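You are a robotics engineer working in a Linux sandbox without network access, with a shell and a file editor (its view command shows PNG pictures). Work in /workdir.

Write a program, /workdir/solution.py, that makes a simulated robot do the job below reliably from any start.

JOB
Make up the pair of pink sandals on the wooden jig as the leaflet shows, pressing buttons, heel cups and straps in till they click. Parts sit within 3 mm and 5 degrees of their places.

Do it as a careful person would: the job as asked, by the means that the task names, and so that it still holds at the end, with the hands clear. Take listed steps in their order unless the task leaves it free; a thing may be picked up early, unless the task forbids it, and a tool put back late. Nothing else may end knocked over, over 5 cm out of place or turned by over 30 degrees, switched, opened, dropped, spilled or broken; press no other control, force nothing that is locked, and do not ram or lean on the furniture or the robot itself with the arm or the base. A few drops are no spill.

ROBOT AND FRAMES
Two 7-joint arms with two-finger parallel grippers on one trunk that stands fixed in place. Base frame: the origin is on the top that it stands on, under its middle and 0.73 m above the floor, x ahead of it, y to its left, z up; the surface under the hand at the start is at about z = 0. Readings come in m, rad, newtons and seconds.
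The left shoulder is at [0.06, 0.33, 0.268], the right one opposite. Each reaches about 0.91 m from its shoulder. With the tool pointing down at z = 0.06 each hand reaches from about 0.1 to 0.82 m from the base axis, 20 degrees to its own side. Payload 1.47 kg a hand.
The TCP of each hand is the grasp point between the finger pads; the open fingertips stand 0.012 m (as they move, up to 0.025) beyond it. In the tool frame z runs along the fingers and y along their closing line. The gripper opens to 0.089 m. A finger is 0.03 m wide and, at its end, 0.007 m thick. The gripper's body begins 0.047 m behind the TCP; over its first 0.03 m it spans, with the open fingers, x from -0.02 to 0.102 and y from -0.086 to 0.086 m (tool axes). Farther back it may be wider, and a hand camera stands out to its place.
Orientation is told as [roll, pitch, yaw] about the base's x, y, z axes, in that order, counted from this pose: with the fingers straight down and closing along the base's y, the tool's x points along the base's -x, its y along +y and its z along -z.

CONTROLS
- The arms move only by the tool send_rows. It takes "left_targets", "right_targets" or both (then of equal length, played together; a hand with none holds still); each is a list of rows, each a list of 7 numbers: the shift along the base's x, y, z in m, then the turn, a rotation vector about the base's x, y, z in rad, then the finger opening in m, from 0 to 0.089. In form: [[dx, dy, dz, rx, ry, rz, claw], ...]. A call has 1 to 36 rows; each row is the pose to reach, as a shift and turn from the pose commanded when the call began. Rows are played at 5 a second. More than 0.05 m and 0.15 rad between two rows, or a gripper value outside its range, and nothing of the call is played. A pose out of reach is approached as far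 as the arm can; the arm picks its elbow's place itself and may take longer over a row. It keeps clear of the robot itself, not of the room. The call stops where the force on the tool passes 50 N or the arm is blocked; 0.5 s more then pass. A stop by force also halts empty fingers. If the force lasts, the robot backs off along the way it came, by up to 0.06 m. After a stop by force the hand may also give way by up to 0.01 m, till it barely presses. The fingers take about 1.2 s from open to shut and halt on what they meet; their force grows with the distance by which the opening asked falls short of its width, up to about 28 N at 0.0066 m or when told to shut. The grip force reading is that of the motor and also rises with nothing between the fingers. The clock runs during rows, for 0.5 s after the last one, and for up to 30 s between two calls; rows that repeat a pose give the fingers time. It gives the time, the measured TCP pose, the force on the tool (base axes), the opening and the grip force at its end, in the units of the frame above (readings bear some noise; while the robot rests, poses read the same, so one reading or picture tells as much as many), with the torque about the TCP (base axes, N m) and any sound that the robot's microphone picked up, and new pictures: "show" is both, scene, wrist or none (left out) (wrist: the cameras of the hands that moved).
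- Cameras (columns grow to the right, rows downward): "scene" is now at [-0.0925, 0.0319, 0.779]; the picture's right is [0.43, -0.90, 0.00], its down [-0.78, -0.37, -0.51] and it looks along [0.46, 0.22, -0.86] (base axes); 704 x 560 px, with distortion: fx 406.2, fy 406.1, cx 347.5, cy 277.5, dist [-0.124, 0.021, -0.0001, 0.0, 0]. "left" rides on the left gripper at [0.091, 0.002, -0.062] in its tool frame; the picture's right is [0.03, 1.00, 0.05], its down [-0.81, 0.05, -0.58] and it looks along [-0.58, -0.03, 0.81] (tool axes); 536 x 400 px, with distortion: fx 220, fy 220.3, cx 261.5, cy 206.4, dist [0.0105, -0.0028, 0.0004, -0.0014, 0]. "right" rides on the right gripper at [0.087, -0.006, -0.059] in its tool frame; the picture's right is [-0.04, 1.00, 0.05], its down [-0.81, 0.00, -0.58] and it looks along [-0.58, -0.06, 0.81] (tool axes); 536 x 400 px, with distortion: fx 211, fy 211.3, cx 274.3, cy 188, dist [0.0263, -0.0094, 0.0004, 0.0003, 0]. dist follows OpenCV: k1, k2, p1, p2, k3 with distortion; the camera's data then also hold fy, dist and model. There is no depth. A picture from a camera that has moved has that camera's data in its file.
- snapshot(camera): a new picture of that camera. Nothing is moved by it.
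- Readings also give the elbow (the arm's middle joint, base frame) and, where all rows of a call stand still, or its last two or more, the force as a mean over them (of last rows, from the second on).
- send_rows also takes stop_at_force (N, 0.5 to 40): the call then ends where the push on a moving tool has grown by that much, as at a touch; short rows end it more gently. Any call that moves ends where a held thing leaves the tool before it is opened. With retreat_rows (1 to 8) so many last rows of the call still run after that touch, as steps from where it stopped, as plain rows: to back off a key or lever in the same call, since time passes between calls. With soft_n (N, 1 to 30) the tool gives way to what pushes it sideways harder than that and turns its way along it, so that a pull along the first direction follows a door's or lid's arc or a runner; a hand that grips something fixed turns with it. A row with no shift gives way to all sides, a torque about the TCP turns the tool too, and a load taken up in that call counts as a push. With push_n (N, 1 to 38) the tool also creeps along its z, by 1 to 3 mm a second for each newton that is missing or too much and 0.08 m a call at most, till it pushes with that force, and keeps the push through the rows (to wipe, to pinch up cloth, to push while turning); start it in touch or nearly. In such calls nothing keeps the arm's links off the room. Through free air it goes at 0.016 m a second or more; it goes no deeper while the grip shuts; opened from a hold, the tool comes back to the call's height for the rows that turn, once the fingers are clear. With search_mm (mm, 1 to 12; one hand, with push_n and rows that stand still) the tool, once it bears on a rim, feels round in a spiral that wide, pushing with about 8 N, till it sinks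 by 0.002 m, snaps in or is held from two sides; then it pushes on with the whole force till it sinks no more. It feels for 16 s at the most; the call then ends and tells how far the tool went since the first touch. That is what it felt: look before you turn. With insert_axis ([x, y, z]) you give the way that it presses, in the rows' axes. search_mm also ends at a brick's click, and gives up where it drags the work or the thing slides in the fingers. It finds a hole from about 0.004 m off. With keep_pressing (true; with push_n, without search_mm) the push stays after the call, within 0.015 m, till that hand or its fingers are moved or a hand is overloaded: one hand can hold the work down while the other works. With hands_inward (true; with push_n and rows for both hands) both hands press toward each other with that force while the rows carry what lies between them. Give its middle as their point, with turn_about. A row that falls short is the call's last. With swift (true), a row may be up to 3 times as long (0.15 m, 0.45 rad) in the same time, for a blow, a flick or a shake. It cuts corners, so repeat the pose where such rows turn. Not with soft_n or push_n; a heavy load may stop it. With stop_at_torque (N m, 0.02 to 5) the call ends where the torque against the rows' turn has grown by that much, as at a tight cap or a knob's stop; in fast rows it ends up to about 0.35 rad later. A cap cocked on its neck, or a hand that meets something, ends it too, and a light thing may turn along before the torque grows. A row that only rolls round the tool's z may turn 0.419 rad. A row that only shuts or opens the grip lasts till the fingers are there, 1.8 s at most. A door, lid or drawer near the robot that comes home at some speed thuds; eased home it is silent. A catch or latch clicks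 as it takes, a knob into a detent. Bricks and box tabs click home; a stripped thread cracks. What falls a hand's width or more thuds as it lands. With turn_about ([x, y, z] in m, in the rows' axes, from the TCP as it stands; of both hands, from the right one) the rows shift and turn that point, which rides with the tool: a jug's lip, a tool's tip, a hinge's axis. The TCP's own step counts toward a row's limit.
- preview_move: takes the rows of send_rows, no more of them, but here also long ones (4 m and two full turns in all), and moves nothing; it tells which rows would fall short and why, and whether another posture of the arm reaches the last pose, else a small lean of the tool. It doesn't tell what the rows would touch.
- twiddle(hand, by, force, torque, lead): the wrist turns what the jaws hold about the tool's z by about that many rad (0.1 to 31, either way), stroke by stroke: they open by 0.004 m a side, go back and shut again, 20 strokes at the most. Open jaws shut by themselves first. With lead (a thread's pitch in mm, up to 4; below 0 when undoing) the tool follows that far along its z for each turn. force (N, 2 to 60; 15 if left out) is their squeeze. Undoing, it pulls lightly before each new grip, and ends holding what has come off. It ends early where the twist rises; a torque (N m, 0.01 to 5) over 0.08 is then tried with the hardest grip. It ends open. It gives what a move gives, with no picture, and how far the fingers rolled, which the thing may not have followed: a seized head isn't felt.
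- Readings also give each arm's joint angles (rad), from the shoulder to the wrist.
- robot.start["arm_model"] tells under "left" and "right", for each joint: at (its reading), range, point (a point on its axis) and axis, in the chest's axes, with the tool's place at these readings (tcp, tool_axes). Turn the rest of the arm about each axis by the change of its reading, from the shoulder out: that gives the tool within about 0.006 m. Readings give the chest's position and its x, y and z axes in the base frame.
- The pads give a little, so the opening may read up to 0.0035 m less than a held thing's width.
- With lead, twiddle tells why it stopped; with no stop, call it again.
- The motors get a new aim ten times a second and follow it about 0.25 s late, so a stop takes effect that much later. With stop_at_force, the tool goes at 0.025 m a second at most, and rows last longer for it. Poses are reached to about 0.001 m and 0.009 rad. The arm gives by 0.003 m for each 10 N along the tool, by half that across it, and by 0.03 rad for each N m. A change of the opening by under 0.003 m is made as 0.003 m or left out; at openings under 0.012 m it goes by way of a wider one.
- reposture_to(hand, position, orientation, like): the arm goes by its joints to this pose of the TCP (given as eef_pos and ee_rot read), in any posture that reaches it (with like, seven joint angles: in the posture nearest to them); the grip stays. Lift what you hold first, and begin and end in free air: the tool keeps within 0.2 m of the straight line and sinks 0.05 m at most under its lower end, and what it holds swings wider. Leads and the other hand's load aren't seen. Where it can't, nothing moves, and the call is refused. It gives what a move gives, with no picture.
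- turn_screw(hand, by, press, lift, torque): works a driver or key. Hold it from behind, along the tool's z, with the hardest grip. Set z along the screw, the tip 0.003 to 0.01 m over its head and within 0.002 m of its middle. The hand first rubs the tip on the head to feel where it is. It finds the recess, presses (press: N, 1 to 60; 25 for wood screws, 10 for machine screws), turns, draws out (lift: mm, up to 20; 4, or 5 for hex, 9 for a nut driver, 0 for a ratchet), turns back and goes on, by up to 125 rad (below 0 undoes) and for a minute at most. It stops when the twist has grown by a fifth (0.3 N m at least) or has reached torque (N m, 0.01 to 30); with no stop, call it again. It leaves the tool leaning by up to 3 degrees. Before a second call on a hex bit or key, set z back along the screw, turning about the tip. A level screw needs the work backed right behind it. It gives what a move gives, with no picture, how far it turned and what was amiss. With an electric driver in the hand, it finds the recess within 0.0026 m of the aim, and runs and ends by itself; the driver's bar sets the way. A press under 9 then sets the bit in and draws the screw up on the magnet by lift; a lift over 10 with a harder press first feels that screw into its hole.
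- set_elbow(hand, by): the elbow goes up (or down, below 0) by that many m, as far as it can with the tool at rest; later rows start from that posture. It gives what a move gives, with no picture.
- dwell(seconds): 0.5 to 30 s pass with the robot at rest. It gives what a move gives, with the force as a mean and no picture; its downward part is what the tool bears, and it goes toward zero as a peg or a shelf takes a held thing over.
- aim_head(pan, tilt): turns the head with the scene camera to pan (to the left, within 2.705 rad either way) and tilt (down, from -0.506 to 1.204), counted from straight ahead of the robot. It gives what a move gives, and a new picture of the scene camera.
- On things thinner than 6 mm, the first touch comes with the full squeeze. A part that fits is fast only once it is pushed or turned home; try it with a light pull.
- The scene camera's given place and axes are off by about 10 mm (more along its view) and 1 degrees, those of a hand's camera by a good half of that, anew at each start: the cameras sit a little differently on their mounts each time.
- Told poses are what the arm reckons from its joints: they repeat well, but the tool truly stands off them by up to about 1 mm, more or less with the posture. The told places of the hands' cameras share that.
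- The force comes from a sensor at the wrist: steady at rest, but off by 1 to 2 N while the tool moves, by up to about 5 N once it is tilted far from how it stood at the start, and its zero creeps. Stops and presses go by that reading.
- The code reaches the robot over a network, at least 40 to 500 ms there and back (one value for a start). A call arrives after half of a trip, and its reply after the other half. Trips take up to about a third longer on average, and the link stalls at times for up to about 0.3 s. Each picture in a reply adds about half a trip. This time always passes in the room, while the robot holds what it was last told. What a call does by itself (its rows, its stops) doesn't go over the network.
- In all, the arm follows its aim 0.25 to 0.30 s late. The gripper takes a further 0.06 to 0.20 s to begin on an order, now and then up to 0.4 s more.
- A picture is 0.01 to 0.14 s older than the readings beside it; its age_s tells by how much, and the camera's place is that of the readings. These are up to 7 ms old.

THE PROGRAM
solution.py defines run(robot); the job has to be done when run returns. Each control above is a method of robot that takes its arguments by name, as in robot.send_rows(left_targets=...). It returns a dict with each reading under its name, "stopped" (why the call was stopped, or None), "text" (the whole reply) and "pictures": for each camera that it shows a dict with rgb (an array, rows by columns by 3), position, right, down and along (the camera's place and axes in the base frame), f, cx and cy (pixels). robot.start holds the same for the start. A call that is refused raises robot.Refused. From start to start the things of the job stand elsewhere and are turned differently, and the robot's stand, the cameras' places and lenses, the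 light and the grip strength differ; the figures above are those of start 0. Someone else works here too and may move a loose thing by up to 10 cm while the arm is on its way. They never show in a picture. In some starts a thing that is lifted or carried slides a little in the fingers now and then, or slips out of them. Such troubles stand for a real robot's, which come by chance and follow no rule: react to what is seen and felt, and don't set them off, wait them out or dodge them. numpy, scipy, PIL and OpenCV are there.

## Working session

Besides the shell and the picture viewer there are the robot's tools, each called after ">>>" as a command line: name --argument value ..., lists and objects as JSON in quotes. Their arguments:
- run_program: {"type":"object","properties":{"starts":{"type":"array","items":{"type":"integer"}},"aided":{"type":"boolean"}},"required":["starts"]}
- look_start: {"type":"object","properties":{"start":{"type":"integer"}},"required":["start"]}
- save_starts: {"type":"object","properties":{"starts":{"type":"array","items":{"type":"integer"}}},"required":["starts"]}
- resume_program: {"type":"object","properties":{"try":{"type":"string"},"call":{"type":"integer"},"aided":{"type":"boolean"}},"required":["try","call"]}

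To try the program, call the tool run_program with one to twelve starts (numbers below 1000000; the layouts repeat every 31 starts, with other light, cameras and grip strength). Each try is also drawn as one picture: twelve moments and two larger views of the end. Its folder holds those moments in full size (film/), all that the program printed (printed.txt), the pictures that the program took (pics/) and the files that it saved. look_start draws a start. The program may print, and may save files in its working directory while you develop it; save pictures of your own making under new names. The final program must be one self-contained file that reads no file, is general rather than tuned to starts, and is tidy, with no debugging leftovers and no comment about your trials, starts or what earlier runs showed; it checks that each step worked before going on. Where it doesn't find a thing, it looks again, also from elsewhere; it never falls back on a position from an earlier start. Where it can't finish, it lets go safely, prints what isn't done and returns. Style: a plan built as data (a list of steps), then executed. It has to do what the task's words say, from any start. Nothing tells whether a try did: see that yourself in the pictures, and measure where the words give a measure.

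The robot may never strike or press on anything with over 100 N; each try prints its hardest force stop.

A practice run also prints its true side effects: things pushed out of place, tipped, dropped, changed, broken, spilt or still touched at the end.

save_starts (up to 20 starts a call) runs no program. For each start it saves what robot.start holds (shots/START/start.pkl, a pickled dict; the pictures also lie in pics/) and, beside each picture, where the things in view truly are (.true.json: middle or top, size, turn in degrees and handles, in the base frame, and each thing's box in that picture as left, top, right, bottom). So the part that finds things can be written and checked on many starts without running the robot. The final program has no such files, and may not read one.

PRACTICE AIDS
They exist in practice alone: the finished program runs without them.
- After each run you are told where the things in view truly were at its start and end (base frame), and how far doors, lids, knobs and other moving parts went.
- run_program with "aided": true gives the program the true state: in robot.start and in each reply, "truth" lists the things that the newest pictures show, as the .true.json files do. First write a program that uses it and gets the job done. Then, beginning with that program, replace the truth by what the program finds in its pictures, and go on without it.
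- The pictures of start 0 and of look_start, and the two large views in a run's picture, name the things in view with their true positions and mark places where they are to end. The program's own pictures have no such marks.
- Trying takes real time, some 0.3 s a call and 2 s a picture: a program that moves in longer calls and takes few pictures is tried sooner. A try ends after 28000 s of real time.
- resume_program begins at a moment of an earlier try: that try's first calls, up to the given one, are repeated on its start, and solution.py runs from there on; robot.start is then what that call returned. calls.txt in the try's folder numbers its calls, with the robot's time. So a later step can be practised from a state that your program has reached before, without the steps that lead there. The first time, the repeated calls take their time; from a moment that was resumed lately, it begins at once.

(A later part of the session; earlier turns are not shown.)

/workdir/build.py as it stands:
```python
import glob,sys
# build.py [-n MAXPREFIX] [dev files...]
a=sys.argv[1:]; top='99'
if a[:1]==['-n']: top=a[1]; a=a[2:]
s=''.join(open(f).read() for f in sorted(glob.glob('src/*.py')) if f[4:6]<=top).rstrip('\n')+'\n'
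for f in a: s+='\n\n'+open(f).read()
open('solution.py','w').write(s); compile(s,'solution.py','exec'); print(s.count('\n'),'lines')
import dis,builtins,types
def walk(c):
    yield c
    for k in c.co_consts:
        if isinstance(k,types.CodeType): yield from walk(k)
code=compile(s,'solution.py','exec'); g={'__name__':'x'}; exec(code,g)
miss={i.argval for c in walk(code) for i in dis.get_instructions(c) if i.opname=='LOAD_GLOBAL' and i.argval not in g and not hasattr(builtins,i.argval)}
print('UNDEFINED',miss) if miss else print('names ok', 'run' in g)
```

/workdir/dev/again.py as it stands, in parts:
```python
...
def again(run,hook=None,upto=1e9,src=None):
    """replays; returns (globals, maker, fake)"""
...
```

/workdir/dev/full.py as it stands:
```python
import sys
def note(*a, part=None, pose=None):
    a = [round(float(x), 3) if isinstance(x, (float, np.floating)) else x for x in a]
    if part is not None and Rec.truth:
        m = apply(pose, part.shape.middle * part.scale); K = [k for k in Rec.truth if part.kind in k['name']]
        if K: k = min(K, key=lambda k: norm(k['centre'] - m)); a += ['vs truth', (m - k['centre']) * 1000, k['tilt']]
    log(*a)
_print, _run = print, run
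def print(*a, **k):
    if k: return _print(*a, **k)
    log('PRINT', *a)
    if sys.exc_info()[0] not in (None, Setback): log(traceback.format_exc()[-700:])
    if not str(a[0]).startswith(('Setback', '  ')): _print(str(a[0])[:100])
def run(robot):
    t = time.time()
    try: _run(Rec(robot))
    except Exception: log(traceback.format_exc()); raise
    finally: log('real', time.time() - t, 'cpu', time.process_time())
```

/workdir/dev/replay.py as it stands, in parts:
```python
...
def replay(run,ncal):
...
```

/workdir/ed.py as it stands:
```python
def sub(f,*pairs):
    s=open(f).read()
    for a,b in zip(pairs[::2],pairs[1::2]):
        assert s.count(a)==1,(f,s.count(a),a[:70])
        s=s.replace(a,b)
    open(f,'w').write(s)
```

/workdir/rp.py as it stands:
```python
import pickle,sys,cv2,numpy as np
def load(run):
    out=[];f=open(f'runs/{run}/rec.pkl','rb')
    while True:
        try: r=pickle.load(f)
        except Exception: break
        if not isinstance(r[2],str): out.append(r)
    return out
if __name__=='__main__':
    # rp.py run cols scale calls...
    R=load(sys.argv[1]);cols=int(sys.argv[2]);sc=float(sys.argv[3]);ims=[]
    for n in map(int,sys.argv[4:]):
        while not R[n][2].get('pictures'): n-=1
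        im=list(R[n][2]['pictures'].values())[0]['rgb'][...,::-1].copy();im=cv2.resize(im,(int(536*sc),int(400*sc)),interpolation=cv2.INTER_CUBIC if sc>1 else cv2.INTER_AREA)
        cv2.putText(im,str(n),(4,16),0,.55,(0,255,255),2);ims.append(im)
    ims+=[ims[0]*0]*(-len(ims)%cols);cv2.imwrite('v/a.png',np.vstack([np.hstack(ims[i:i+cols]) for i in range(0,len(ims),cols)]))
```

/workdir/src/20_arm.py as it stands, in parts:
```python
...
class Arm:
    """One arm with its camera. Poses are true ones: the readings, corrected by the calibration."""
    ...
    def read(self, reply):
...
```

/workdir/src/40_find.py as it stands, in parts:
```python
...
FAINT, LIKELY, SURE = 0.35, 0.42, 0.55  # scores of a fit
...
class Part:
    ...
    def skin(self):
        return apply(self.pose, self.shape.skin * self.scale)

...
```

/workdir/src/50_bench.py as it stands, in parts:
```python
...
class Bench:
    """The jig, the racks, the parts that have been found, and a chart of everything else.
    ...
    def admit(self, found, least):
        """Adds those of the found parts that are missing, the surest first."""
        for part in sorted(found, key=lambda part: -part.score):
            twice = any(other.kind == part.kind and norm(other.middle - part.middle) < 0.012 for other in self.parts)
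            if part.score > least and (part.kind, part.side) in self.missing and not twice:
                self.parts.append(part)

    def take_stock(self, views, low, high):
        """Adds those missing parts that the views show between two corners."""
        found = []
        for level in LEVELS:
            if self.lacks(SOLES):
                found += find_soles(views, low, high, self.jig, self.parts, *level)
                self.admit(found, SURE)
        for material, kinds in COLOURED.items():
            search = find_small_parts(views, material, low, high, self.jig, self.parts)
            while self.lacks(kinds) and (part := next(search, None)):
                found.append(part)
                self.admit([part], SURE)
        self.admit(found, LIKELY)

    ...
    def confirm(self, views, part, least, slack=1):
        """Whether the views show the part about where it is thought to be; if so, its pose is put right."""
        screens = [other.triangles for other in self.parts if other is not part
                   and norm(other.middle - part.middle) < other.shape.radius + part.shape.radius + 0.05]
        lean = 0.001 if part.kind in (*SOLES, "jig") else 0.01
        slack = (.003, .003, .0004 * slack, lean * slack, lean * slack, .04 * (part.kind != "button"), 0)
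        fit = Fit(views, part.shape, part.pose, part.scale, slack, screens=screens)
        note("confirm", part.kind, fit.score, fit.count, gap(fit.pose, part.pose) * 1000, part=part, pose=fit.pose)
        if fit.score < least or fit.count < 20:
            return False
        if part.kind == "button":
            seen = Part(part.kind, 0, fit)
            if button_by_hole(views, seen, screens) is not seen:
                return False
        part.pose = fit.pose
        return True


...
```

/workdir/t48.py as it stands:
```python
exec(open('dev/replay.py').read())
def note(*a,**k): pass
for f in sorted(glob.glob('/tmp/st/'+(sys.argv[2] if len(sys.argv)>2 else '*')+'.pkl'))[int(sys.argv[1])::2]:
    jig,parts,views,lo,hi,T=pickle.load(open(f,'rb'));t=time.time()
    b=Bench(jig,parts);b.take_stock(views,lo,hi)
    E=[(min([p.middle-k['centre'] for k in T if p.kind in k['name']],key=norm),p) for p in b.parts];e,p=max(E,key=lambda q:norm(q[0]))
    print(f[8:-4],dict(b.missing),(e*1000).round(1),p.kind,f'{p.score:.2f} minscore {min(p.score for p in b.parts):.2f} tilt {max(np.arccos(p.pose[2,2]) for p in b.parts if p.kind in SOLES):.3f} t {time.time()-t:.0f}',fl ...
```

```bash
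cd /workdir && grep "stock" runs/036_start116/log.txt | cut -c1-250; ls /tmp/st /tmp/sk /tmp/ch 2>/dev/null | wc -l; cat src/20_arm.py
```

```text
[60 t63] stock -0.008 175.683 Counter() [('outsole', np.float64(0.59))]
[110 t133] stock -0.008 175.924 Counter() []
81
# ---------------------------------------------------------------- arms

DOWN = np.diag([-1.0, 1.0, -1.0])
WRIST = 0.247  # from the TCP back to the wrist's knuckle
SAG = 0.05  # how far the elbow may sink on the way
GIVE = 0.27 * MM  # how far the wrist yields to each newton along the tool
JOINT_GIVE = np.array([0.75, 0.8, 1.6, 1.6, 1.6, 1, 0]) * 1e-3  # how far the joints yield to each newton metre


class Setback(Exception):
    """An action did not go as it should; the step is begun again from a fresh look."""


class Arm:
    """One arm with its camera. Poses are true ones: the readings, corrected by the calibration."""

    def __init__(self, robot, name):
        self.robot, self.name = robot, name
        start = robot.start
        chest = frame(start["chest position"], np.array(start["chest axes"]).T)
        model = start["arm_model"][name]
        self.zero, self.limits = np.array(model["at"]), np.array(model["range"]).T + [[0.07], [-0.07]]
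        self.pivots, self.axes = apply(chest, model["point"]), unit(model["axis"] @ chest[:3, :3].T)
        self.home = chest @ frame(model["tcp"], rot(rotvec(np.array(model["tool_axes"]).T)))
        self.shoulder = self.pivots[0]
        self.joint_errors, self.gains = np.zeros(7), np.ones(3, np.float32)
        self.clicks = self.losses = self.free_readings = 0
        self.read(start)
        self.aim, self.claw = self.told, min(self.opening, WIDE_OPEN)
        self.mount = self.told_mount = inv(self.told) @ told_camera(start["pictures"][name])

    def read(self, reply):
        self.joints = np.array(reply[self.name + "_joint angles"])
        turn = Rotation.from_euler("xyz", reply[self.name + "_ee_rot"]).as_matrix()
        self.told = frame(reply[self.name + "_eef_pos"], turn @ DOWN)
        self.opening, self.squeeze = reply[self.name + "_width"], reply[self.name + "_gripper_force"]
        self.force = np.array(reply[self.name + "_ft_force"])
        self.stopped = reply["stopped"] or ("the arm fell short" if "out of reach" in reply["text"] else None)
        self.clicks += any(sound in str(reply.get("heard")) for sound in ("snap", "click"))
        self.losses += "left the tool" in str(self.stopped)

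    @property
    def pose(self):
        return nudged(self.told, self.chain(self.joints)[2] @ self.joint_errors)

    def chain(self, joints):
        """The tool's pose, the joints' places and the Jacobian at these joint angles."""
        turn, shift, pivots, axes = np.eye(3), np.zeros(3), np.zeros((7, 3)), np.zeros((7, 3))
        for k in range(7):
            pivots[k], axes[k] = turn @ self.pivots[k] + shift, turn @ self.axes[k]
            turn = turn @ rot(self.axes[k] * (joints[k] - self.zero[k]))
            shift = pivots[k] - turn @ self.pivots[k]
        tool = frame(shift, turn) @ self.home
        return tool, pivots, np.r_[np.cross(axes, tool[:3, 3] - pivots).T, axes.T]

    def solve(self, goal, joints):
        """Joint angles for the goal, found from the given ones with the elbow kept up; or None."""
        low, high = self.limits
        joints = np.clip(joints, low, high)
        for count in range(40):
            tool, _, jacobian = self.chain(joints)
            weights = np.array([1, 1, 1, .2, .2, .2])
            error, jacobian = gap(goal, tool) * weights, jacobian * weights[:, None]
            wish = -0.5 * joints[2] * np.eye(7)[2] * (count < 20)
            for _ in range(2):
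                step = wish + jacobian.T @ np.linalg.solve(jacobian @ jacobian.T + 1e-4 * np.eye(6),
                                                           error - jacobian @ wish)
                held = ((joints <= low) & (step < 0)) | ((joints >= high) & (step > 0))
                jacobian[:, held] = 0
            if abs(step).max() < 0.002:
                break
            joints = np.clip(joints + step * min(1, 0.5 / abs(step).max()), low, high)
        return joints if norm(error) < 0.001 and joints[3] > 0.62 and abs(joints[4]) < 2.2 else None

    def strain(self, tools):
        """A rough cost of each tool pose: the arm stretched or folded, or the wrist near the end of its roll."""
        axis = tools[..., :3, 2]
        knuckle = tools[..., :3, 3] - WRIST * axis - self.shoulder
        outward = unit(knuckle * (1, 1, 0))
        outward = unit(outward - axis * (outward * axis).sum(-1, keepdims=True))
        stretch, roll = norm(knuckle - 0.076 * outward, axis=-1), (tools[..., :3, 0] * outward).sum(-1)
        return (np.interp(stretch, (0.182, 0.26, 0.56, 0.655), (0.6, 0, 0, 0.6), np.inf, np.inf)
                + np.interp(roll, (-0.98, -0.85), (0.6, 0)))

    def intrusion(self, points):
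        """For each set of points on this hand, how deep the deepest lies in the head's post or an arm's stand."""
        other_arm = self.shoulder[:2] * (1, -1), np.interp(points[..., 2], (0.1, 0.18), (0.065, 0.125))
        posts = (self.shoulder[:2], 0.065), ((0, 0), 0.06), other_arm
        return np.max([(radius - norm(points[..., :2] - place, axis=-1)).max(-1) for place, radius in posts], 0)

    def posture(self, goal):
        """Comfortable joint angles for the goal, or None."""
        if np.isinf(self.strain(goal)):
            return None
        heading = bearing(apply(goal, -Z * WRIST) - self.shoulder)
        seed = np.array([heading * self.axes[0, 2], 0.2, 0, 2, 0, 1.2, 0])
        roll = wrapped(bearing(goal[:3, 0]) - bearing(self.chain(seed)[0][:3, 0]))
        roll *= np.sign(self.chain(seed)[2][5, 6])
        rolls = [roll] if abs(roll) < 2.2 else [roll, roll - np.sign(roll) * 2 * np.pi]
        found = [self.solve(goal, np.r_[seed[:6], roll]) for roll in rolls]
        found = [joints for joints in found if joints is not None]
        return min(found, key=lambda q: abs(q[2]) + 0.06 * abs(q[6] - self.joints[6]), default=None)

    def curves(self, goal, joints):
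        """Two ways to the goal: level, with the tool turning about the vertical, and the way of the joints."""
        start = self.joints
        if abs(start[2]) > np.pi / 2:  # the same posture has a second set of shoulder angles
            start = np.r_[wrapped(start[:3] * (1, -1, 1) + (np.pi, 0, np.pi)), start[3:]]
        if (upright := self.solve(self.pose, start)) is not None:
            start = upright
        count = int(max(abs(joints - start).max() / 0.08, norm(gap(goal, self.pose)[:3]) / 0.016)) + 3
        jointed = np.array([self.pose] + [self.chain(q)[0] for q in np.linspace(start, joints, count)[1:-1]] + [goal])
        yaw = sum(gap(b, a)[5] for a, b in itertools.pairwise(jointed))
        *_, sine, cosine = Rotation.from_rotvec(gap(goal, self.pose)[3:]).as_quat()
        yaw += wrapped(2 * np.arctan2(sine, cosine) - yaw)
        tilt, level = rotvec(rot(-Z * yaw) @ goal[:3, :3] @ self.pose[:3, :3].T), jointed.copy()
        level[:, :3, :3] = [rot(Z * yaw * share) @ rot(tilt * share) for share in np.linspace(0, 1, count)]
        level[:, :3, :3] @= self.pose[:3, :3]
        level[:, :3, 3] += WRIST * (level - jointed)[:, :3, 2]
        level[:, 2, 3] = np.linspace(self.pose[2, 3], goal[2, 3], count)
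        return level, jointed

    def aims(self, legs, pace):
        """Aims at even steps along each leg, which is a pose to go straight to or a curve of poses."""
        error = self.chain(self.joints)[2] @ self.joint_errors
        aims = [self.aim]
        for leg in legs:
            knots = [aims[-1]] + [nudged(pose, -error) for pose in np.reshape(leg, (-1, 4, 4))]
            steps = np.array([gap(b, a) for a, b in itertools.pairwise(knots)])
            lengths = np.maximum(norm(steps[:, :3], axis=1) / pace, norm(steps[:, 3:], axis=1) / 0.145) + 1e-6
            ends = np.r_[0, np.cumsum(lengths)]
            for station in np.linspace(0, ends[-1], int(ends[-1]) + 2)[1:]:
                k = np.searchsorted(ends, station) - 1
                aims.append(nudged(knots[k], steps[k] * (station - ends[k]) / lengths[k]))
        return aims[1:] or aims

    def rows(self, aims):
        """The aims as the robot takes them; turns count on beyond a half turn."""
        rows, last = [], np.zeros(3)
        for aim in aims:
            shift, turn = np.split(gap(aim, self.aim), 2)
            last = turn - 2 * np.pi * unit(turn) * (norm(turn - last) > np.pi)
            rows.append([*shift.tolist(), *last.tolist(), self.claw])
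        return {self.name + "_targets": rows}

    def move(self, *legs, claw=None, pace=0.048, rest=0, **options):
        """Moves along the legs, then stands for rest rows; tells whether it got through without a stop."""
        if claw is not None:
            self.claw = float(np.clip(claw, 0, WIDE_OPEN))
        aims = self.aims(legs, pace)
        return self.play(aims + aims[-1:] * rest, **options)

    def play(self, aims, **options):
        for first in range(0, len(aims), 36):
            batch = aims[first:first + 36]
            self.read(self.robot.send_rows(**self.rows(batch), **options))
            self.track(batch[-1])
            if self.stopped:
                return False
        return True

    def track(self, aim):
        """Keeps up with the commanded pose, which the robot doesn't tell: a mean of where the free tool stands."""
        lag = gap(self.told, aim)
        if self.stopped or norm((lag - self.yielding(self.force))[:3]) > 0.006:
            self.aim, self.free_readings = nudged(self.told, -self.yielding(self.force)), 0
        elif norm(self.force) < 3:
            self.free_readings += 1
            self.aim = nudged(aim, lag / min(self.free_readings, 5))
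        else:
            self.aim = aim

    def yielding(self, force):
        """The step by which the tool gives way to a force."""
        jacobian, axis = self.chain(self.joints)[2], self.told[:3, 2]
        return jacobian @ (JOINT_GIVE * (force @ jacobian[:3])) + np.r_[GIVE * (force @ axis) * axis, 0, 0, 0]

    def shift(self, by, push=0, **options):
        """Moves the commanded pose by a vector, and then on by what it takes to push down so many newtons harder."""
        goal = nudged(self.aim, gap(self.pose, self.told) + np.r_[by, 0, 0, 0])
        return self.move([goal, nudged(goal, self.yielding(-Z * push))], **options)

    def settle(self, goal):
        """Goes to a goal close by, and makes up for what the joints fall short of it sideways."""
        through = self.move(goal, pace=0.01)
        for _ in range(3):
            miss = gap(goal, self.pose)[:3] * (1, 1, 0)
            through = through and (norm(miss) < 0.4 * MM or self.shift(0.8 * miss))
        if not through:
            raise Setback(self.stopped)

    def sag(self, joints):
        """How far the elbow is below the highest place that it could swing to."""
        pivots = self.chain(joints)[1] - self.shoulder
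        line = unit(pivots[5])
        spoke = pivots[3] - line * (pivots[3] @ line)
        return norm(spoke) * norm(line[:2]) - spoke[2]

    def raise_elbow(self):
        if (sag := self.sag(self.joints)) > SAG / 2:
            self.read(self.robot.set_elbow(hand=self.name, by=float(sag)))
            self.track(self.aim)

    def cruise(self, legs, pace):
        """Goes along the legs till the elbow, which drifts on the way, needs raising; tells whether it arrived."""
        aims, joints, count = self.aims(legs, pace), self.joints, 0
        while count < len(aims) and self.sag(joints) < self.sag(self.joints) + SAG:
            for _ in range(2):
                tool, _, jacobian = self.chain(joints)
                joints = joints + np.linalg.pinv(jacobian, 1e-3) @ gap(aims[count], tool)
            count += 1
        if not self.play(aims[:count]):
            raise Setback(self.stopped)
        return count == len(aims)

    def can_follow(self, *legs):
        aims = self.aims(legs, 0.048)
        return "fall short" not in self.robot.preview_move(**self.rows(aims[::-(len(aims) // 36 + 1)][::-1]))["text"]

    def swing(self, goal, joints):
        """Goes to the goal by the joints, into the posture nearest to the given one."""
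        angles = Rotation.from_matrix(goal[:3, :3] @ DOWN).as_euler("xyz")
        self.read(self.robot.reposture_to(hand=self.name, position=goal[:3, 3].tolist(),
                                          orientation=angles.tolist(), like=joints.tolist()))
        self.aim, self.free_readings = goal, 2

    def lookout(self, heading, distance, turn, lean, height):
        """A tool pose by its place about the arm's stand; angles are in degrees."""
        place = self.shoulder * (1, 1, 0) + rot(Z * heading * DEG) @ (distance, 0, height)
        return frame(place, rot(Z * (heading + turn) * DEG) @ rot(Y * lean * DEG) @ DOWN)

    def aloft(self, pose, height):
        """The pose lifted to a height, upright, and at an easy distance from the arm's stand."""
        place = self.shoulder + 0.36 * unit((apply(pose, -0.2 * Z) - self.shoulder) * (1, 1, 0))
        return at_height(frame(place, levelling(-pose[:3, 2]) @ pose[:3, :3]), height)

    def facing(self, target, distance, yaw, lean):
        """The tool pose in which the camera looks at the target, leaning from straight down toward yaw."""
        axis = self.mount[:3, 2]
        turn = rot(Z * yaw) @ rot(Y * (np.arctan2(-axis[0], axis[2]) - lean)) @ DOWN
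        return frame(target - turn @ apply(self.mount, Z * distance), turn)

    def look(self):
        return View(self, self.robot.snapshot(camera=self.name)["pictures"][self.name])
```

```bash
cd /workdir && cat src/60_plan.py
```

```text
# ---------------------------------------------------------------- choosing grips

# Where a part can be pinched, in mm: the middle between the fingers, their closing line, the width between
# them, the half length and height of the patch that they bear on, and how far aside of it they may be set.
# Only the first pinch of a kind holds it well enough to fit it; the others serve to move or turn it.
Pinch = namedtuple("Pinch", "middle closing width patch asides", defaults=[(0,)])
PINCHES = {(kind, side): [Pinch((x, y * side, THICKNESS[kind] / 2), rot(Z * side * yaw * DEG) @ Y, width,
                                (14, THICKNESS[kind] / 2))
                          for x, y, yaw, width in ((-23, 2.6, 2.7, 54.8), (36, 0, 0, 70.4), (-45, 1.5, 3, 54.3))]
           for kind in SOLES for side in SIDES}
PINCHES.update({("outsole", side): PINCHES["outsole", side] + [
    Pinch((DOWELS[1][0], DOWELS[1][1] * side, 23), closing, 6.1, (4, 11)) for closing in (X, Y)] for side in SIDES})
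ASIDES = 0, -6, 6, -12, 12
PINCHES["button", 0] = [Pinch((0, 0, 4), Y, 23, (4, 4), ASIDES)]
PINCHES["heel cup", 0] = [
    Pinch((10, 0, 11), Y, 45.2, (12, 10), ASIDES),
    *(Pinch((13, CUP_RADIUS * side, 12), Y, 4, (11, 10)) for side in SIDES),
    *(Pinch((3.7, 3.5 * side, 10), rot(Z * side * 43.6 * DEG) @ X, 56, (5, 9)) for side in SIDES)]
PINCHES["buckle strap", 0] = [
    Pinch((0, 0, 6), Y, 45.5, (9.5, 5.5), ASIDES),
    *(Pinch((0, 17 * side, 20), X, 19, (4, 12)) for side in SIDES),
    *(Pinch((0, 20.7 * side, 3), Y, 4.4, (9.5, 7), (-6, 6)) for side in SIDES),
    *(Pinch((0, -6 * side, 18.5), rot(X * side * -31 * DEG) @ Z, 60.7, (5, 6)) for side in SIDES)]
PINCHES["flower strap", 0] = [
    Pinch((0, 0, 5), Y, 61.2, (9.5, 4.5), ASIDES),
    *(Pinch((0, 26 * side, 12), X, 19, (4, 8)) for side in SIDES),
    *(Pinch((0, 28.5 * side, 1), Y, 4.4, (9.5, 5), (-9, 9)) for side in SIDES),
    Pinch((0, 0, 26.4), Z, 14.3, (15, 9.5))]
CLEARANCE, HOVER = 1.4 * MM, 0.06

Transfer = namedtuple("Transfer", "arm pose grip width target final cost")
Stroke = namedtuple("Stroke", "arm first last cost")


def twins(part, pose, fineness=1):
    """The poses in which a part looks as it does in this one."""
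    count = {"button": 24 * fineness, **dict.fromkeys(STRAPS, 2)}.get(part.kind, 1)
    first = bearing(pose[2]) if part.kind == "button" else 0
    return [pose @ frame(axes=rot(Z * (first + k * 2 * np.pi / count))) for k in range(count)]


@functools.cache
class Grips:
    """Every way to hold a kind of part: the tool's pose in the part's frame, and what speaks against it."""

    def __init__(self, kind, side, scale):
        rows = [(*row, number == 0) for number, pinch in enumerate(PINCHES[kind, side])
                for row in self.variants(SHAPES[kind, side], scale, pinch, 3.5 if number == 0 else 2)]
        self.poses, self.widths, self.costs, self.firm = map(np.array, zip(*rows))
        self.costs += (0.5 + 0.7 * (kind not in SOLES)) * ~self.firm + 0.4 * (self.widths < 0.01) * (kind in SOLES)
        hands = {width: hand_points(width) for width in set(self.widths)}
        self.fingers, self.bodies = (np.array([apply(pose, hands[width][k]) for pose, width, *_ in rows])
                                     for k in (0, 1))

    @staticmethod
    def variants(shape, scale, pinch, fineness):
        """The pose, width and cost of the pinch at each angle and depth at which the fingers miss the rest."""
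        width, middle = pinch.width * scale, np.array(pinch.middle) * scale
        patch = np.array([(x * pinch.patch[0], 0, z * pinch.patch[1])
                          for x in np.linspace(-1, 1, 9) for z in np.linspace(-1, 1, 9)]) * scale
        coming = X if pinch.closing[2] > 0.5 else Z
        for angle, flip in itertools.product(np.arange(-180, 180, 15) * DEG, (0, np.pi)):
            turn = rot(Y * angle) @ rot(Z * flip)
            axes = np.c_[np.cross(coming, pinch.closing), pinch.closing, -coming] @ turn
            x, _, z = (patch @ turn).T
            rest = (shape.skin / MM * scale - middle) @ axes
            across, out, along = rest[abs(rest[:, 1]) > width / 2 + 1.2].T
            depths = np.arange(z.max() - 2, z.min() + 2, -max(1.2, z.max() / fineness))
            for depth, aside in itertools.product(depths, pinch.asides):
                share = np.mean(((15.5 - abs(x - aside)).clip(0, 1)) * (depth + 0.5 - z).clip(0, 1))
                sweep = width / 2 + PLAY / MM + np.interp(depth - along, (0, 18, 30, 41), (9, 11, 18, 29))
                if share > 0.2 and not ((abs(across - aside) < 16.5) & (along < depth + 1) & (abs(out) < sweep)).any():
                    pose = frame((middle + axes @ (aside, 0, depth)) * MM, axes) @ frame(-Z * fingertip(width * MM))
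                    yield pose, width * MM, 1 + 1.5 * (1 - share) ** 2 + 0.01 * abs(aside)


class Planner:
    """Finds the safest chain of transfers that brings a part from where it lies to its seat."""

    def __init__(self, bench, arms, part, mishaps):
        self.bench, self.arms, self.part, self.mishaps = bench, arms, part, mishaps
        self.relief, self.grips = Relief(bench, part), Grips(part.kind, part.side, part.scale)

    def hardship(self, tools, bodies):
        """For each arm, what speaks against each of these tool poses; bodies are the points of the hand in them."""
        cost = 0.4 * np.arccos(-tools[:, 2, 2].clip(-1, 1)) ** 2
        cost += np.interp(self.relief.sunk(bodies, NEAR), (-0.02, -0.006), (0, 0.3), right=np.inf)
        cost += np.interp(self.relief.sunk(bodies, WIDE), (-0.01, 0.02), (0, 0.5))
        costs = [cost + np.interp(arm.intrusion(bodies + Z * HOVER / 2), (-0.07, -0.011), (0, 0.8), right=np.inf)
                 + arm.strain(tools) for arm in self.arms]
        for arm, tool in self.mishaps:
            near, alike = norm((tools - tool)[:, :3, 3], axis=1) < 0.04, (tools * tool)[:, :3, :3].sum((1, 2)) > 2.85
            costs[self.arms.index(arm)] += near * (0.25 + 0.6 * alike)
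        return np.array(costs)

    def costs(self, pose, bare=False):
        """The cost of each arm and grip with the part at this pose, and how much too low the fingers would be."""
        tools = pose @ self.grips.poses
        costs, low = np.full((len(self.arms), len(tools)), np.inf, np.float32), np.zeros(len(tools), np.float32)
        chosen = np.flatnonzero(tools[:, 2, 2] < -np.cos(68 * DEG))
        if bare:
            deep = self.bench.table - pose[2, 3] - (self.grips.fingers[chosen] @ pose[2, :3]).min(1)
            close = deep
        else:
            fingers = apply(pose, self.grips.fingers[chosen])
            deep, close = self.relief.sunk(fingers, SNUG), self.relief.sunk(fingers, NEAR)
        low[chosen] = (deep + CLEARANCE).clip(0)
        bodies = apply(pose, self.grips.bodies[chosen]) + Z * low[chosen, None, None]
        costs[:, chosen] = self.hardship(tools[chosen], bodies)
        costs[:, chosen] += np.interp(close - low[chosen], (-CLEARANCE, 0.005), (0, 0.4))
        return costs, low

    def taking(self, pose):
        costs, low = self.costs(pose)
        return costs + np.interp(low, (0, 0.1 * MM, 2 * MM), (0, 0.5, 3), right=np.inf)

    def fitting(self, pose):
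        lean = np.arccos(-self.grips.poses[:, 2, 2].clip(-1, 1))
        return self.taking(pose) + np.where(self.grips.firm & (lean < 20 * DEG), 5 * lean, np.inf)

    def stages(self):
        """Poses in which the part could rest on the bare top."""
        poses, shape = [], self.part.shape
        spots = self.relief.free_spots(shape.radius * (0.85 if self.part.kind in SOLES else 1) + 0.005, self.arms, 9)
        for spot, up, yaw in itertools.product(spots, RESTS[self.part.kind], np.arange(0, 360, 30) * DEG):
            turn = rot(Z * yaw) @ levelling(up)
            foot = np.r_[turn[:2] @ shape.middle, (shape.solid @ turn[2]).min()] * self.part.scale
            poses.append(frame(spot - foot, turn))
        return poses

    def awkwardness(self, arm, tool):
        """What the arm's real posture adds to the cost of a tool pose."""
        joints = arm.posture(tool)
        if joints is None or arm.posture(raised(tool, HOVER)) is None:
            return np.inf
        pivots = arm.chain(joints)[1]
        forearm = np.vstack(np.linspace(pivots[5], pivots[3], 7)[:, None] + 0.05 * np.array([X, Y, Z, -X, -Y, -Z]))
        return (np.interp(self.relief.sunk(forearm, WIDE), (-0.06, -0.015), (0, 0.6), right=np.inf)
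                + np.interp(norm(forearm[:, :2], axis=1).min(), (0.04, 0.08), (0.6, 0), np.inf)
                + abs(joints[2]) + 0.1 * abs(joints[4]))

    def cheapest(self, poses, taking, putting, starts, seats):
        """The first transfer of the cheapest chain from one of the first poses to one of the last; or None."""
        weighed = np.zeros(taking.shape, bool)
        for _ in range(150):
            values = np.r_[np.full(len(poses) - seats, np.inf), np.zeros(seats)].astype(np.float32)
            for _ in range(4):
                onward = putting + values[:, None, None]
                totals = taking + (onward.min(0) + self.grips.costs).astype(np.float32)
                values[starts:-seats] = totals[starts:-seats].min((1, 2), initial=np.inf)
            state = totals[:starts].min((1, 2)).argmin()
            cost, ends = totals[state].min(), []
            if np.isinf(cost):
                break
            while state < len(poses) - seats and len(ends) < 8:
                arm, grip = np.unravel_index(totals[state].argmin(), totals.shape[1:])
                ends += [(state, arm, grip), (onward[:, arm, grip].argmin(), arm, grip)]
                state = ends[-1][0]
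            added = 0
            for state, arm, grip in [end for end in ends if not weighed[end]]:
                extra = self.awkwardness(self.arms[arm], poses[state] @ self.grips.poses[grip])
                alike = state, arm, (self.grips.poses * self.grips.poses[grip])[:, :3, :3].sum((1, 2)) > 2.99
                taking[alike], putting[alike], weighed[alike] = taking[alike] + extra, putting[alike] + extra, True
                added += extra
            if added < 0.25:
                (state, arm, grip), (target, *_) = ends[:2]
                return Transfer(self.arms[arm], poses[state], self.grips.poses[grip], self.grips.widths[grip],
                                poses[target], len(ends) == 2, cost + added)
        return None

    def transfer(self, seat):
        """The next transfer on the way to the seat's pose; or None."""
        starts, seats = twins(self.part, self.part.pose), twins(self.part, seat)
        first, last = [self.taking(pose) for pose in starts], [self.fitting(pose) for pose in seats]
        costs = np.array(first + last, np.float32)
        direct = self.cheapest(starts + seats, costs, costs.copy(), len(starts), len(seats))
        if direct and direct.cost < 2.6:
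            return direct
        stages = self.stages()
        staged = [self.costs(pose, bare=True) for pose in stages]
        first, last = list(costs[:len(starts)]), list(costs[len(starts):])
        taking = first + [cost + np.where(low > 0, np.inf, 0) for cost, low in staged] + last
        putting = first + [cost + np.interp(low, (0, 0.014), (0, 3), right=np.inf) for cost, low in staged] + last
        return self.cheapest(starts + stages + seats, np.array(taking, np.float32), np.array(putting, np.float32),
                             len(starts), len(seats)) or direct

    def strokes(self, way, length):
        """The strokes of the closed fingers that push the part so far this way, from behind or from its hollow."""
        part, (fingers, body) = self.part, hand_points(0)
        turns = np.array([rot(Z * heading * DEG) @ rot(Y * lean * DEG) @ rot(Z * roll * DEG) @ DOWN for heading, lean, roll
                          in itertools.product(range(0, 360, 20), (5, 20, 35, 50), range(0, 360, 45))])
        tools = np.array([frame(-turn @ fingers[(fingers @ turn[2]).argmin()], turn) for turn in turns])
        rear = ((part.middle - part.skin) @ way)[abs((part.middle - part.skin) @ np.cross(Z, way)) < 0.025].max()
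        for back in (0, rear + 0.01, rear + 0.025):
            start = np.r_[part.middle[:2], part.skin[:, 2].min() + 2 * CLEARANCE] - back * way
            poses = [frame(start + share * (back + length) * way) @ tools for share in (0, 0.5, 1)]
            tips, bodies = ([points @ turns.swapaxes(1, 2) + pose[:, None, :3, 3] for pose in poses]
                            for points in (fingers, body))
            aside = abs((poses[0] @ (0, 0, 0.02, 1))[:, :3] @ np.cross(Z, way) - part.middle @ np.cross(Z, way))
            costs = np.max(list(map(self.hardship, poses, bodies)), 0) + 3 * turns[:, 2, 2] + 40 * aside
            for arm, number in np.argwhere(np.isfinite(costs) & (self.relief.sunk(np.hstack(tips), SNUG) < 0)):
                yield Stroke(self.arms[arm], poses[0][number], poses[-1][number], costs[arm, number])

    def stroke(self):
        """The best stroke that slides the part to where it is easier to take, however it turns; or None."""
        part, whole, fingers, strokes = self.part, Relief(self.bench), hand_points(0)[0], []
        for heading, length in itertools.product(np.arange(0, 360, 30) * DEG, (0.03, 0.06)):
            way = rot(Z * heading) @ X
            if self.relief.sunk(np.vstack([part.skin + share * length * way for share in (0.5, 1)]), SNUG) < 0.005:
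                onward = np.mean([min(self.taking(nudged(part.pose, np.r_[length * way, 0, 0, yaw])).min(), 4)
                                  for yaw in (-0.6, 0, 0.6)])
                strokes += [stroke._replace(cost=stroke.cost + onward) for stroke in self.strokes(way, length)]
        strokes = (stroke for stroke in sorted(strokes, key=lambda stroke: stroke.cost)
                   if whole.sunk(apply(stroke.first, fingers), NEAR) < 0)
        return next((stroke for stroke in itertools.islice(strokes, 200)
                     if max(self.awkwardness(stroke.arm, tool) for tool in (stroke.first, stroke.last)) < 0.8), None)
```

```bash
cd /workdir && ls /tmp/st | tr '\n' ' '; cat dev/replay.py; cat ed.py; python - <<'E'
from ed import sub
sub('src/50_bench.py','fit.count < 20','fit.count < 12')
sub('src/50_bench.py','''                self.admit([part], SURE)
''','''                if part.skin[:, 2].min() < self.table + 0.016:  # one that seems to float may be a trick of the views
                    self.admit([part], SURE)
''')
E
python build.py dev/rec.py dev/full.py
```

```text
024_start100.pkl 024_start120.pkl 024_start93.pkl 024_start94.pkl 024_start95.pkl 024_start97.pkl 024_start98.pkl 024_start99.pkl 032_start102.pkl 032_start103.pkl 032_start104.pkl 034_start106.pkl 034_start107.pkl 034_start108.pkl 034_start109.pkl 034_start110.pkl 035_start138.pkl 035_start141.pkl import pickle,sys,glob,time
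from rp import load
for f in sorted(glob.glob('src/*.py')): exec(open(f).read())
np.set_printoptions(suppress=True,precision=2,linewidth=200)
def replay(run,ncal):
    R=load(run)
    class Rb: start=R[0][2]
    arms={n:Arm(Rb,n) for n in('left','right')};V={}
    for n,(name,kw,r) in enumerate(R):
        if 't' in r:
            for a in arms.values(): a.read(r)
        if name=='snapshot' and kw['camera'] in arms: V[n]=View(arms[kw['camera']],r['pictures'][kw['camera']]);V[n].truth=r.get('truth');V[n].n=n
    cloud=calibrate(list(arms.values()),list(V.values())[:ncal])
    for v in V.values(): v.update()
    return R,arms,V,cloud
def overlay(V,shape,pose,scale,size=400,screens=()):
    out=[]
    for v in V:
        u=v.project(apply(pose,shape.points*scale)).clip([0,0],[536,400]);c=(u.min(0)+u.max(0))/2;r=np.ptp(u,axis=0).max()/2+6;k=size/2/r
        M=np.array([[k,0,size/2-k*c[0]],[0,k,size/2-k*c[1]]]);im=cv2.warpAffine(v.raw[...,::-1].copy(),M,(size,size),flags=cv2.INTER_CUBIC)
        for q in contours([v],shape,pose,scale,2,screens):
            for p,sg in zip(q.pixels,q.signed): cv2.circle(im,tuple(np.round((M@np.r_[p,1])*8).astype(int)),8,(0,255,0) if sg else (255,255,0),-1,cv2.LINE_AA,3)
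        out.append(im)
    return out
def sheet(ims,f='v/a.png',cols=4):
    ims=ims+[ims[0]*0]*(-len(ims)%cols);cv2.imwrite(f,np.vstack([np.hstack(ims[i:i+cols]) for i in range(0,len(ims),cols)]))
def sub(f,*pairs):
    s=open(f).read()
    for a,b in zip(pairs[::2],pairs[1::2]):
        assert s.count(a)==1,(f,s.count(a),a[:70])
        s=s.replace(a,b)
    open(f,'w').write(s)
2020 lines
names ok True
```

```bash
cd /workdir && cat t45b.py; export OMP_NUM_THREADS=1; (time python t45b.py 036_start116) 2>&1 | tail -5; python t48.py 0 '036_start116*'
```

```text
exec(open('dev/again.py').read())
def hook(F):
    Arm.__getstate__=lambda s:{k:v for k,v in s.__dict__.items() if k!='robot'}
    def t2(self,views,lo,hi):
        T={}
        for r in F.R[:F.i+1]:
            if r[0]=='snapshot':
                for k in r[2].get('truth',[]): T[k['name'],tuple(np.round(np.array(k['centre'])*100))]=k
        pickle.dump((self.jig,self.parts,views,lo,hi,list(T.values())),open(f'/tmp/st/{sys.argv[1]}.pkl','wb'));raise Done
    Bench.take_stock=t2
again(sys.argv[1],hook)

real	0m8.750s
user	0m7.182s
sys	0m0.436s
036_start116 {} [ 0.1 -1.4  5.9] button 0.76 minscore 0.59 tilt 0.002 t 13
```

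```bash
cd /workdir && export OMP_NUM_THREADS=1; cat > t57.py <<'E'
exec(open('dev/replay.py').read())
def note(*a,**k): pass
jig,parts,views,lo,hi,T=pickle.load(open('/tmp/st/'+sys.argv[1]+'.pkl','rb'))
b=Bench(jig,parts)
_f=find_small_parts
def find_small_parts(*a):
    for p in _f(*a):
        print('  found',p.kind,p.middle*1000,round(p.score,2),'lift',round((p.skin[:,2].min()-b.table)*1000,1)); yield p
b.take_stock(views,lo,hi)
for p in b.parts:
    if p.kind=='button': print(p.middle*1000,p.score,min([p.middle-k['centre'] for k in T if p.kind in k['name']],key=norm)*1000)
for k in T:
    if 'button' in k['name']: print(np.array(k['centre'])*1000,k['tilt'])
E
python t57.py 036_start116
```

```text
  found heel cup [ 638.45 -355.81   13.57] 0.79 lift -0.0
  found buckle strap [ 614.63 -226.      1.95] 0.71 lift -0.0
  found heel cup [456.44 198.6   18.53] 0.72 lift 5.0
  found flower strap [581.28 307.53   2.74] 0.73 lift 0.0
  found flower strap [ 517.17 -356.38   16.23] 0.69 lift 3.3
  found buckle strap [548.77 382.3    2.1 ] 0.68 lift -0.0
  found button [242.79 -44.33  -2.91] 0.76 lift 0.0
  found button [291.18 180.15  -2.95] 0.7 lift -0.0
  found button [222.99  68.67  -2.92] 0.7 lift 0.0
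  found button [205.08 -44.4    1.87] 0.76 lift 0.2
[242.79 -44.33  -2.91] 0.7607908461804195 [-1.21 -0.33  1.09]
[291.18 180.15  -2.95] 0.6976188379009671 [-0.82 -0.85  1.05]
[222.99  68.67  -2.92] 0.69959889669122 [-1.01 -0.33  1.08]
[205.08 -44.4    1.87] 0.7642702650973875 [ 0.08 -1.4   5.87]
[292. 181.  -4.] 0
[205. -43.  -4.] 0
[244. -44.  -4.] 0
[224.  69.  -4.] 0
```

```bash
cd /workdir && export OMP_NUM_THREADS=1; cat > t45c.py <<'E'
exec(open('dev/again.py').read())
def hook(F):
    Arm.__getstate__=lambda s:{k:v for k,v in s.__dict__.items() if k!='robot'}
    old=Bench.take_stock;N=[0]
    def t2(self,views,lo,hi):
        N[0]+=1
        if N[0]==1: return old(self,views,lo,hi)
        T={}
        for r in F.R[:F.i+1]:
            if r[0]=='snapshot':
                for k in r[2].get('truth',[]): T[k['name'],tuple(np.round(np.array(k['centre'])*100))]=k
        pickle.dump((self.jig,self.parts,views,lo,hi,list(T.values())),open(f'/tmp/st/{sys.argv[1]}b.pkl','wb'));raise Done
    Bench.take_stock=t2
again(sys.argv[1],hook)
E
python t45c.py 036_start116; python t57.py 036_start116b
```

```text
  found heel cup [456.68 198.56  18.86] 0.64 lift 5.2
  found buckle strap [ 615.36 -226.11    2.05] 0.79 lift -0.2
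  found heel cup [ 639.3  -356.01   13.75] 0.62 lift -0.1
  found flower strap [581.57 307.38   2.64] 0.74 lift -0.1
  found buckle strap [548.55 382.23   1.75] 0.71 lift -0.3
  found flower strap [ 517.55 -355.78   17.91] 0.63 lift 4.7
  found button [242.63 -43.8   -2.68] 0.72 lift 0.0
  found button [223.15  68.69  -2.65] 0.68 lift 0.1
  found button [291.46 180.41  -2.61] 0.73 lift 0.1
  found button [240.71  42.32  38.45] 0.61 lift 34.7
  found button [208.45 -46.84   3.81] 0.67 lift 0.1
[242.63 -43.8   -2.68] 0.7185764580693506 [-1.37  0.2   1.32]
[223.15  68.69  -2.65] 0.676493996982435 [-0.85 -0.31  1.35]
[291.46 180.41  -2.61] 0.725464437876876 [-0.54 -0.59  1.39]
[208.45 -46.84   3.81] 0.6678577423754113 [ 3.45 -3.84  7.81]
[292. 181.  -4.] 0
[205. -43.  -4.] 0
[244. -44.  -4.] 0
[224.  69.  -4.] 0
```

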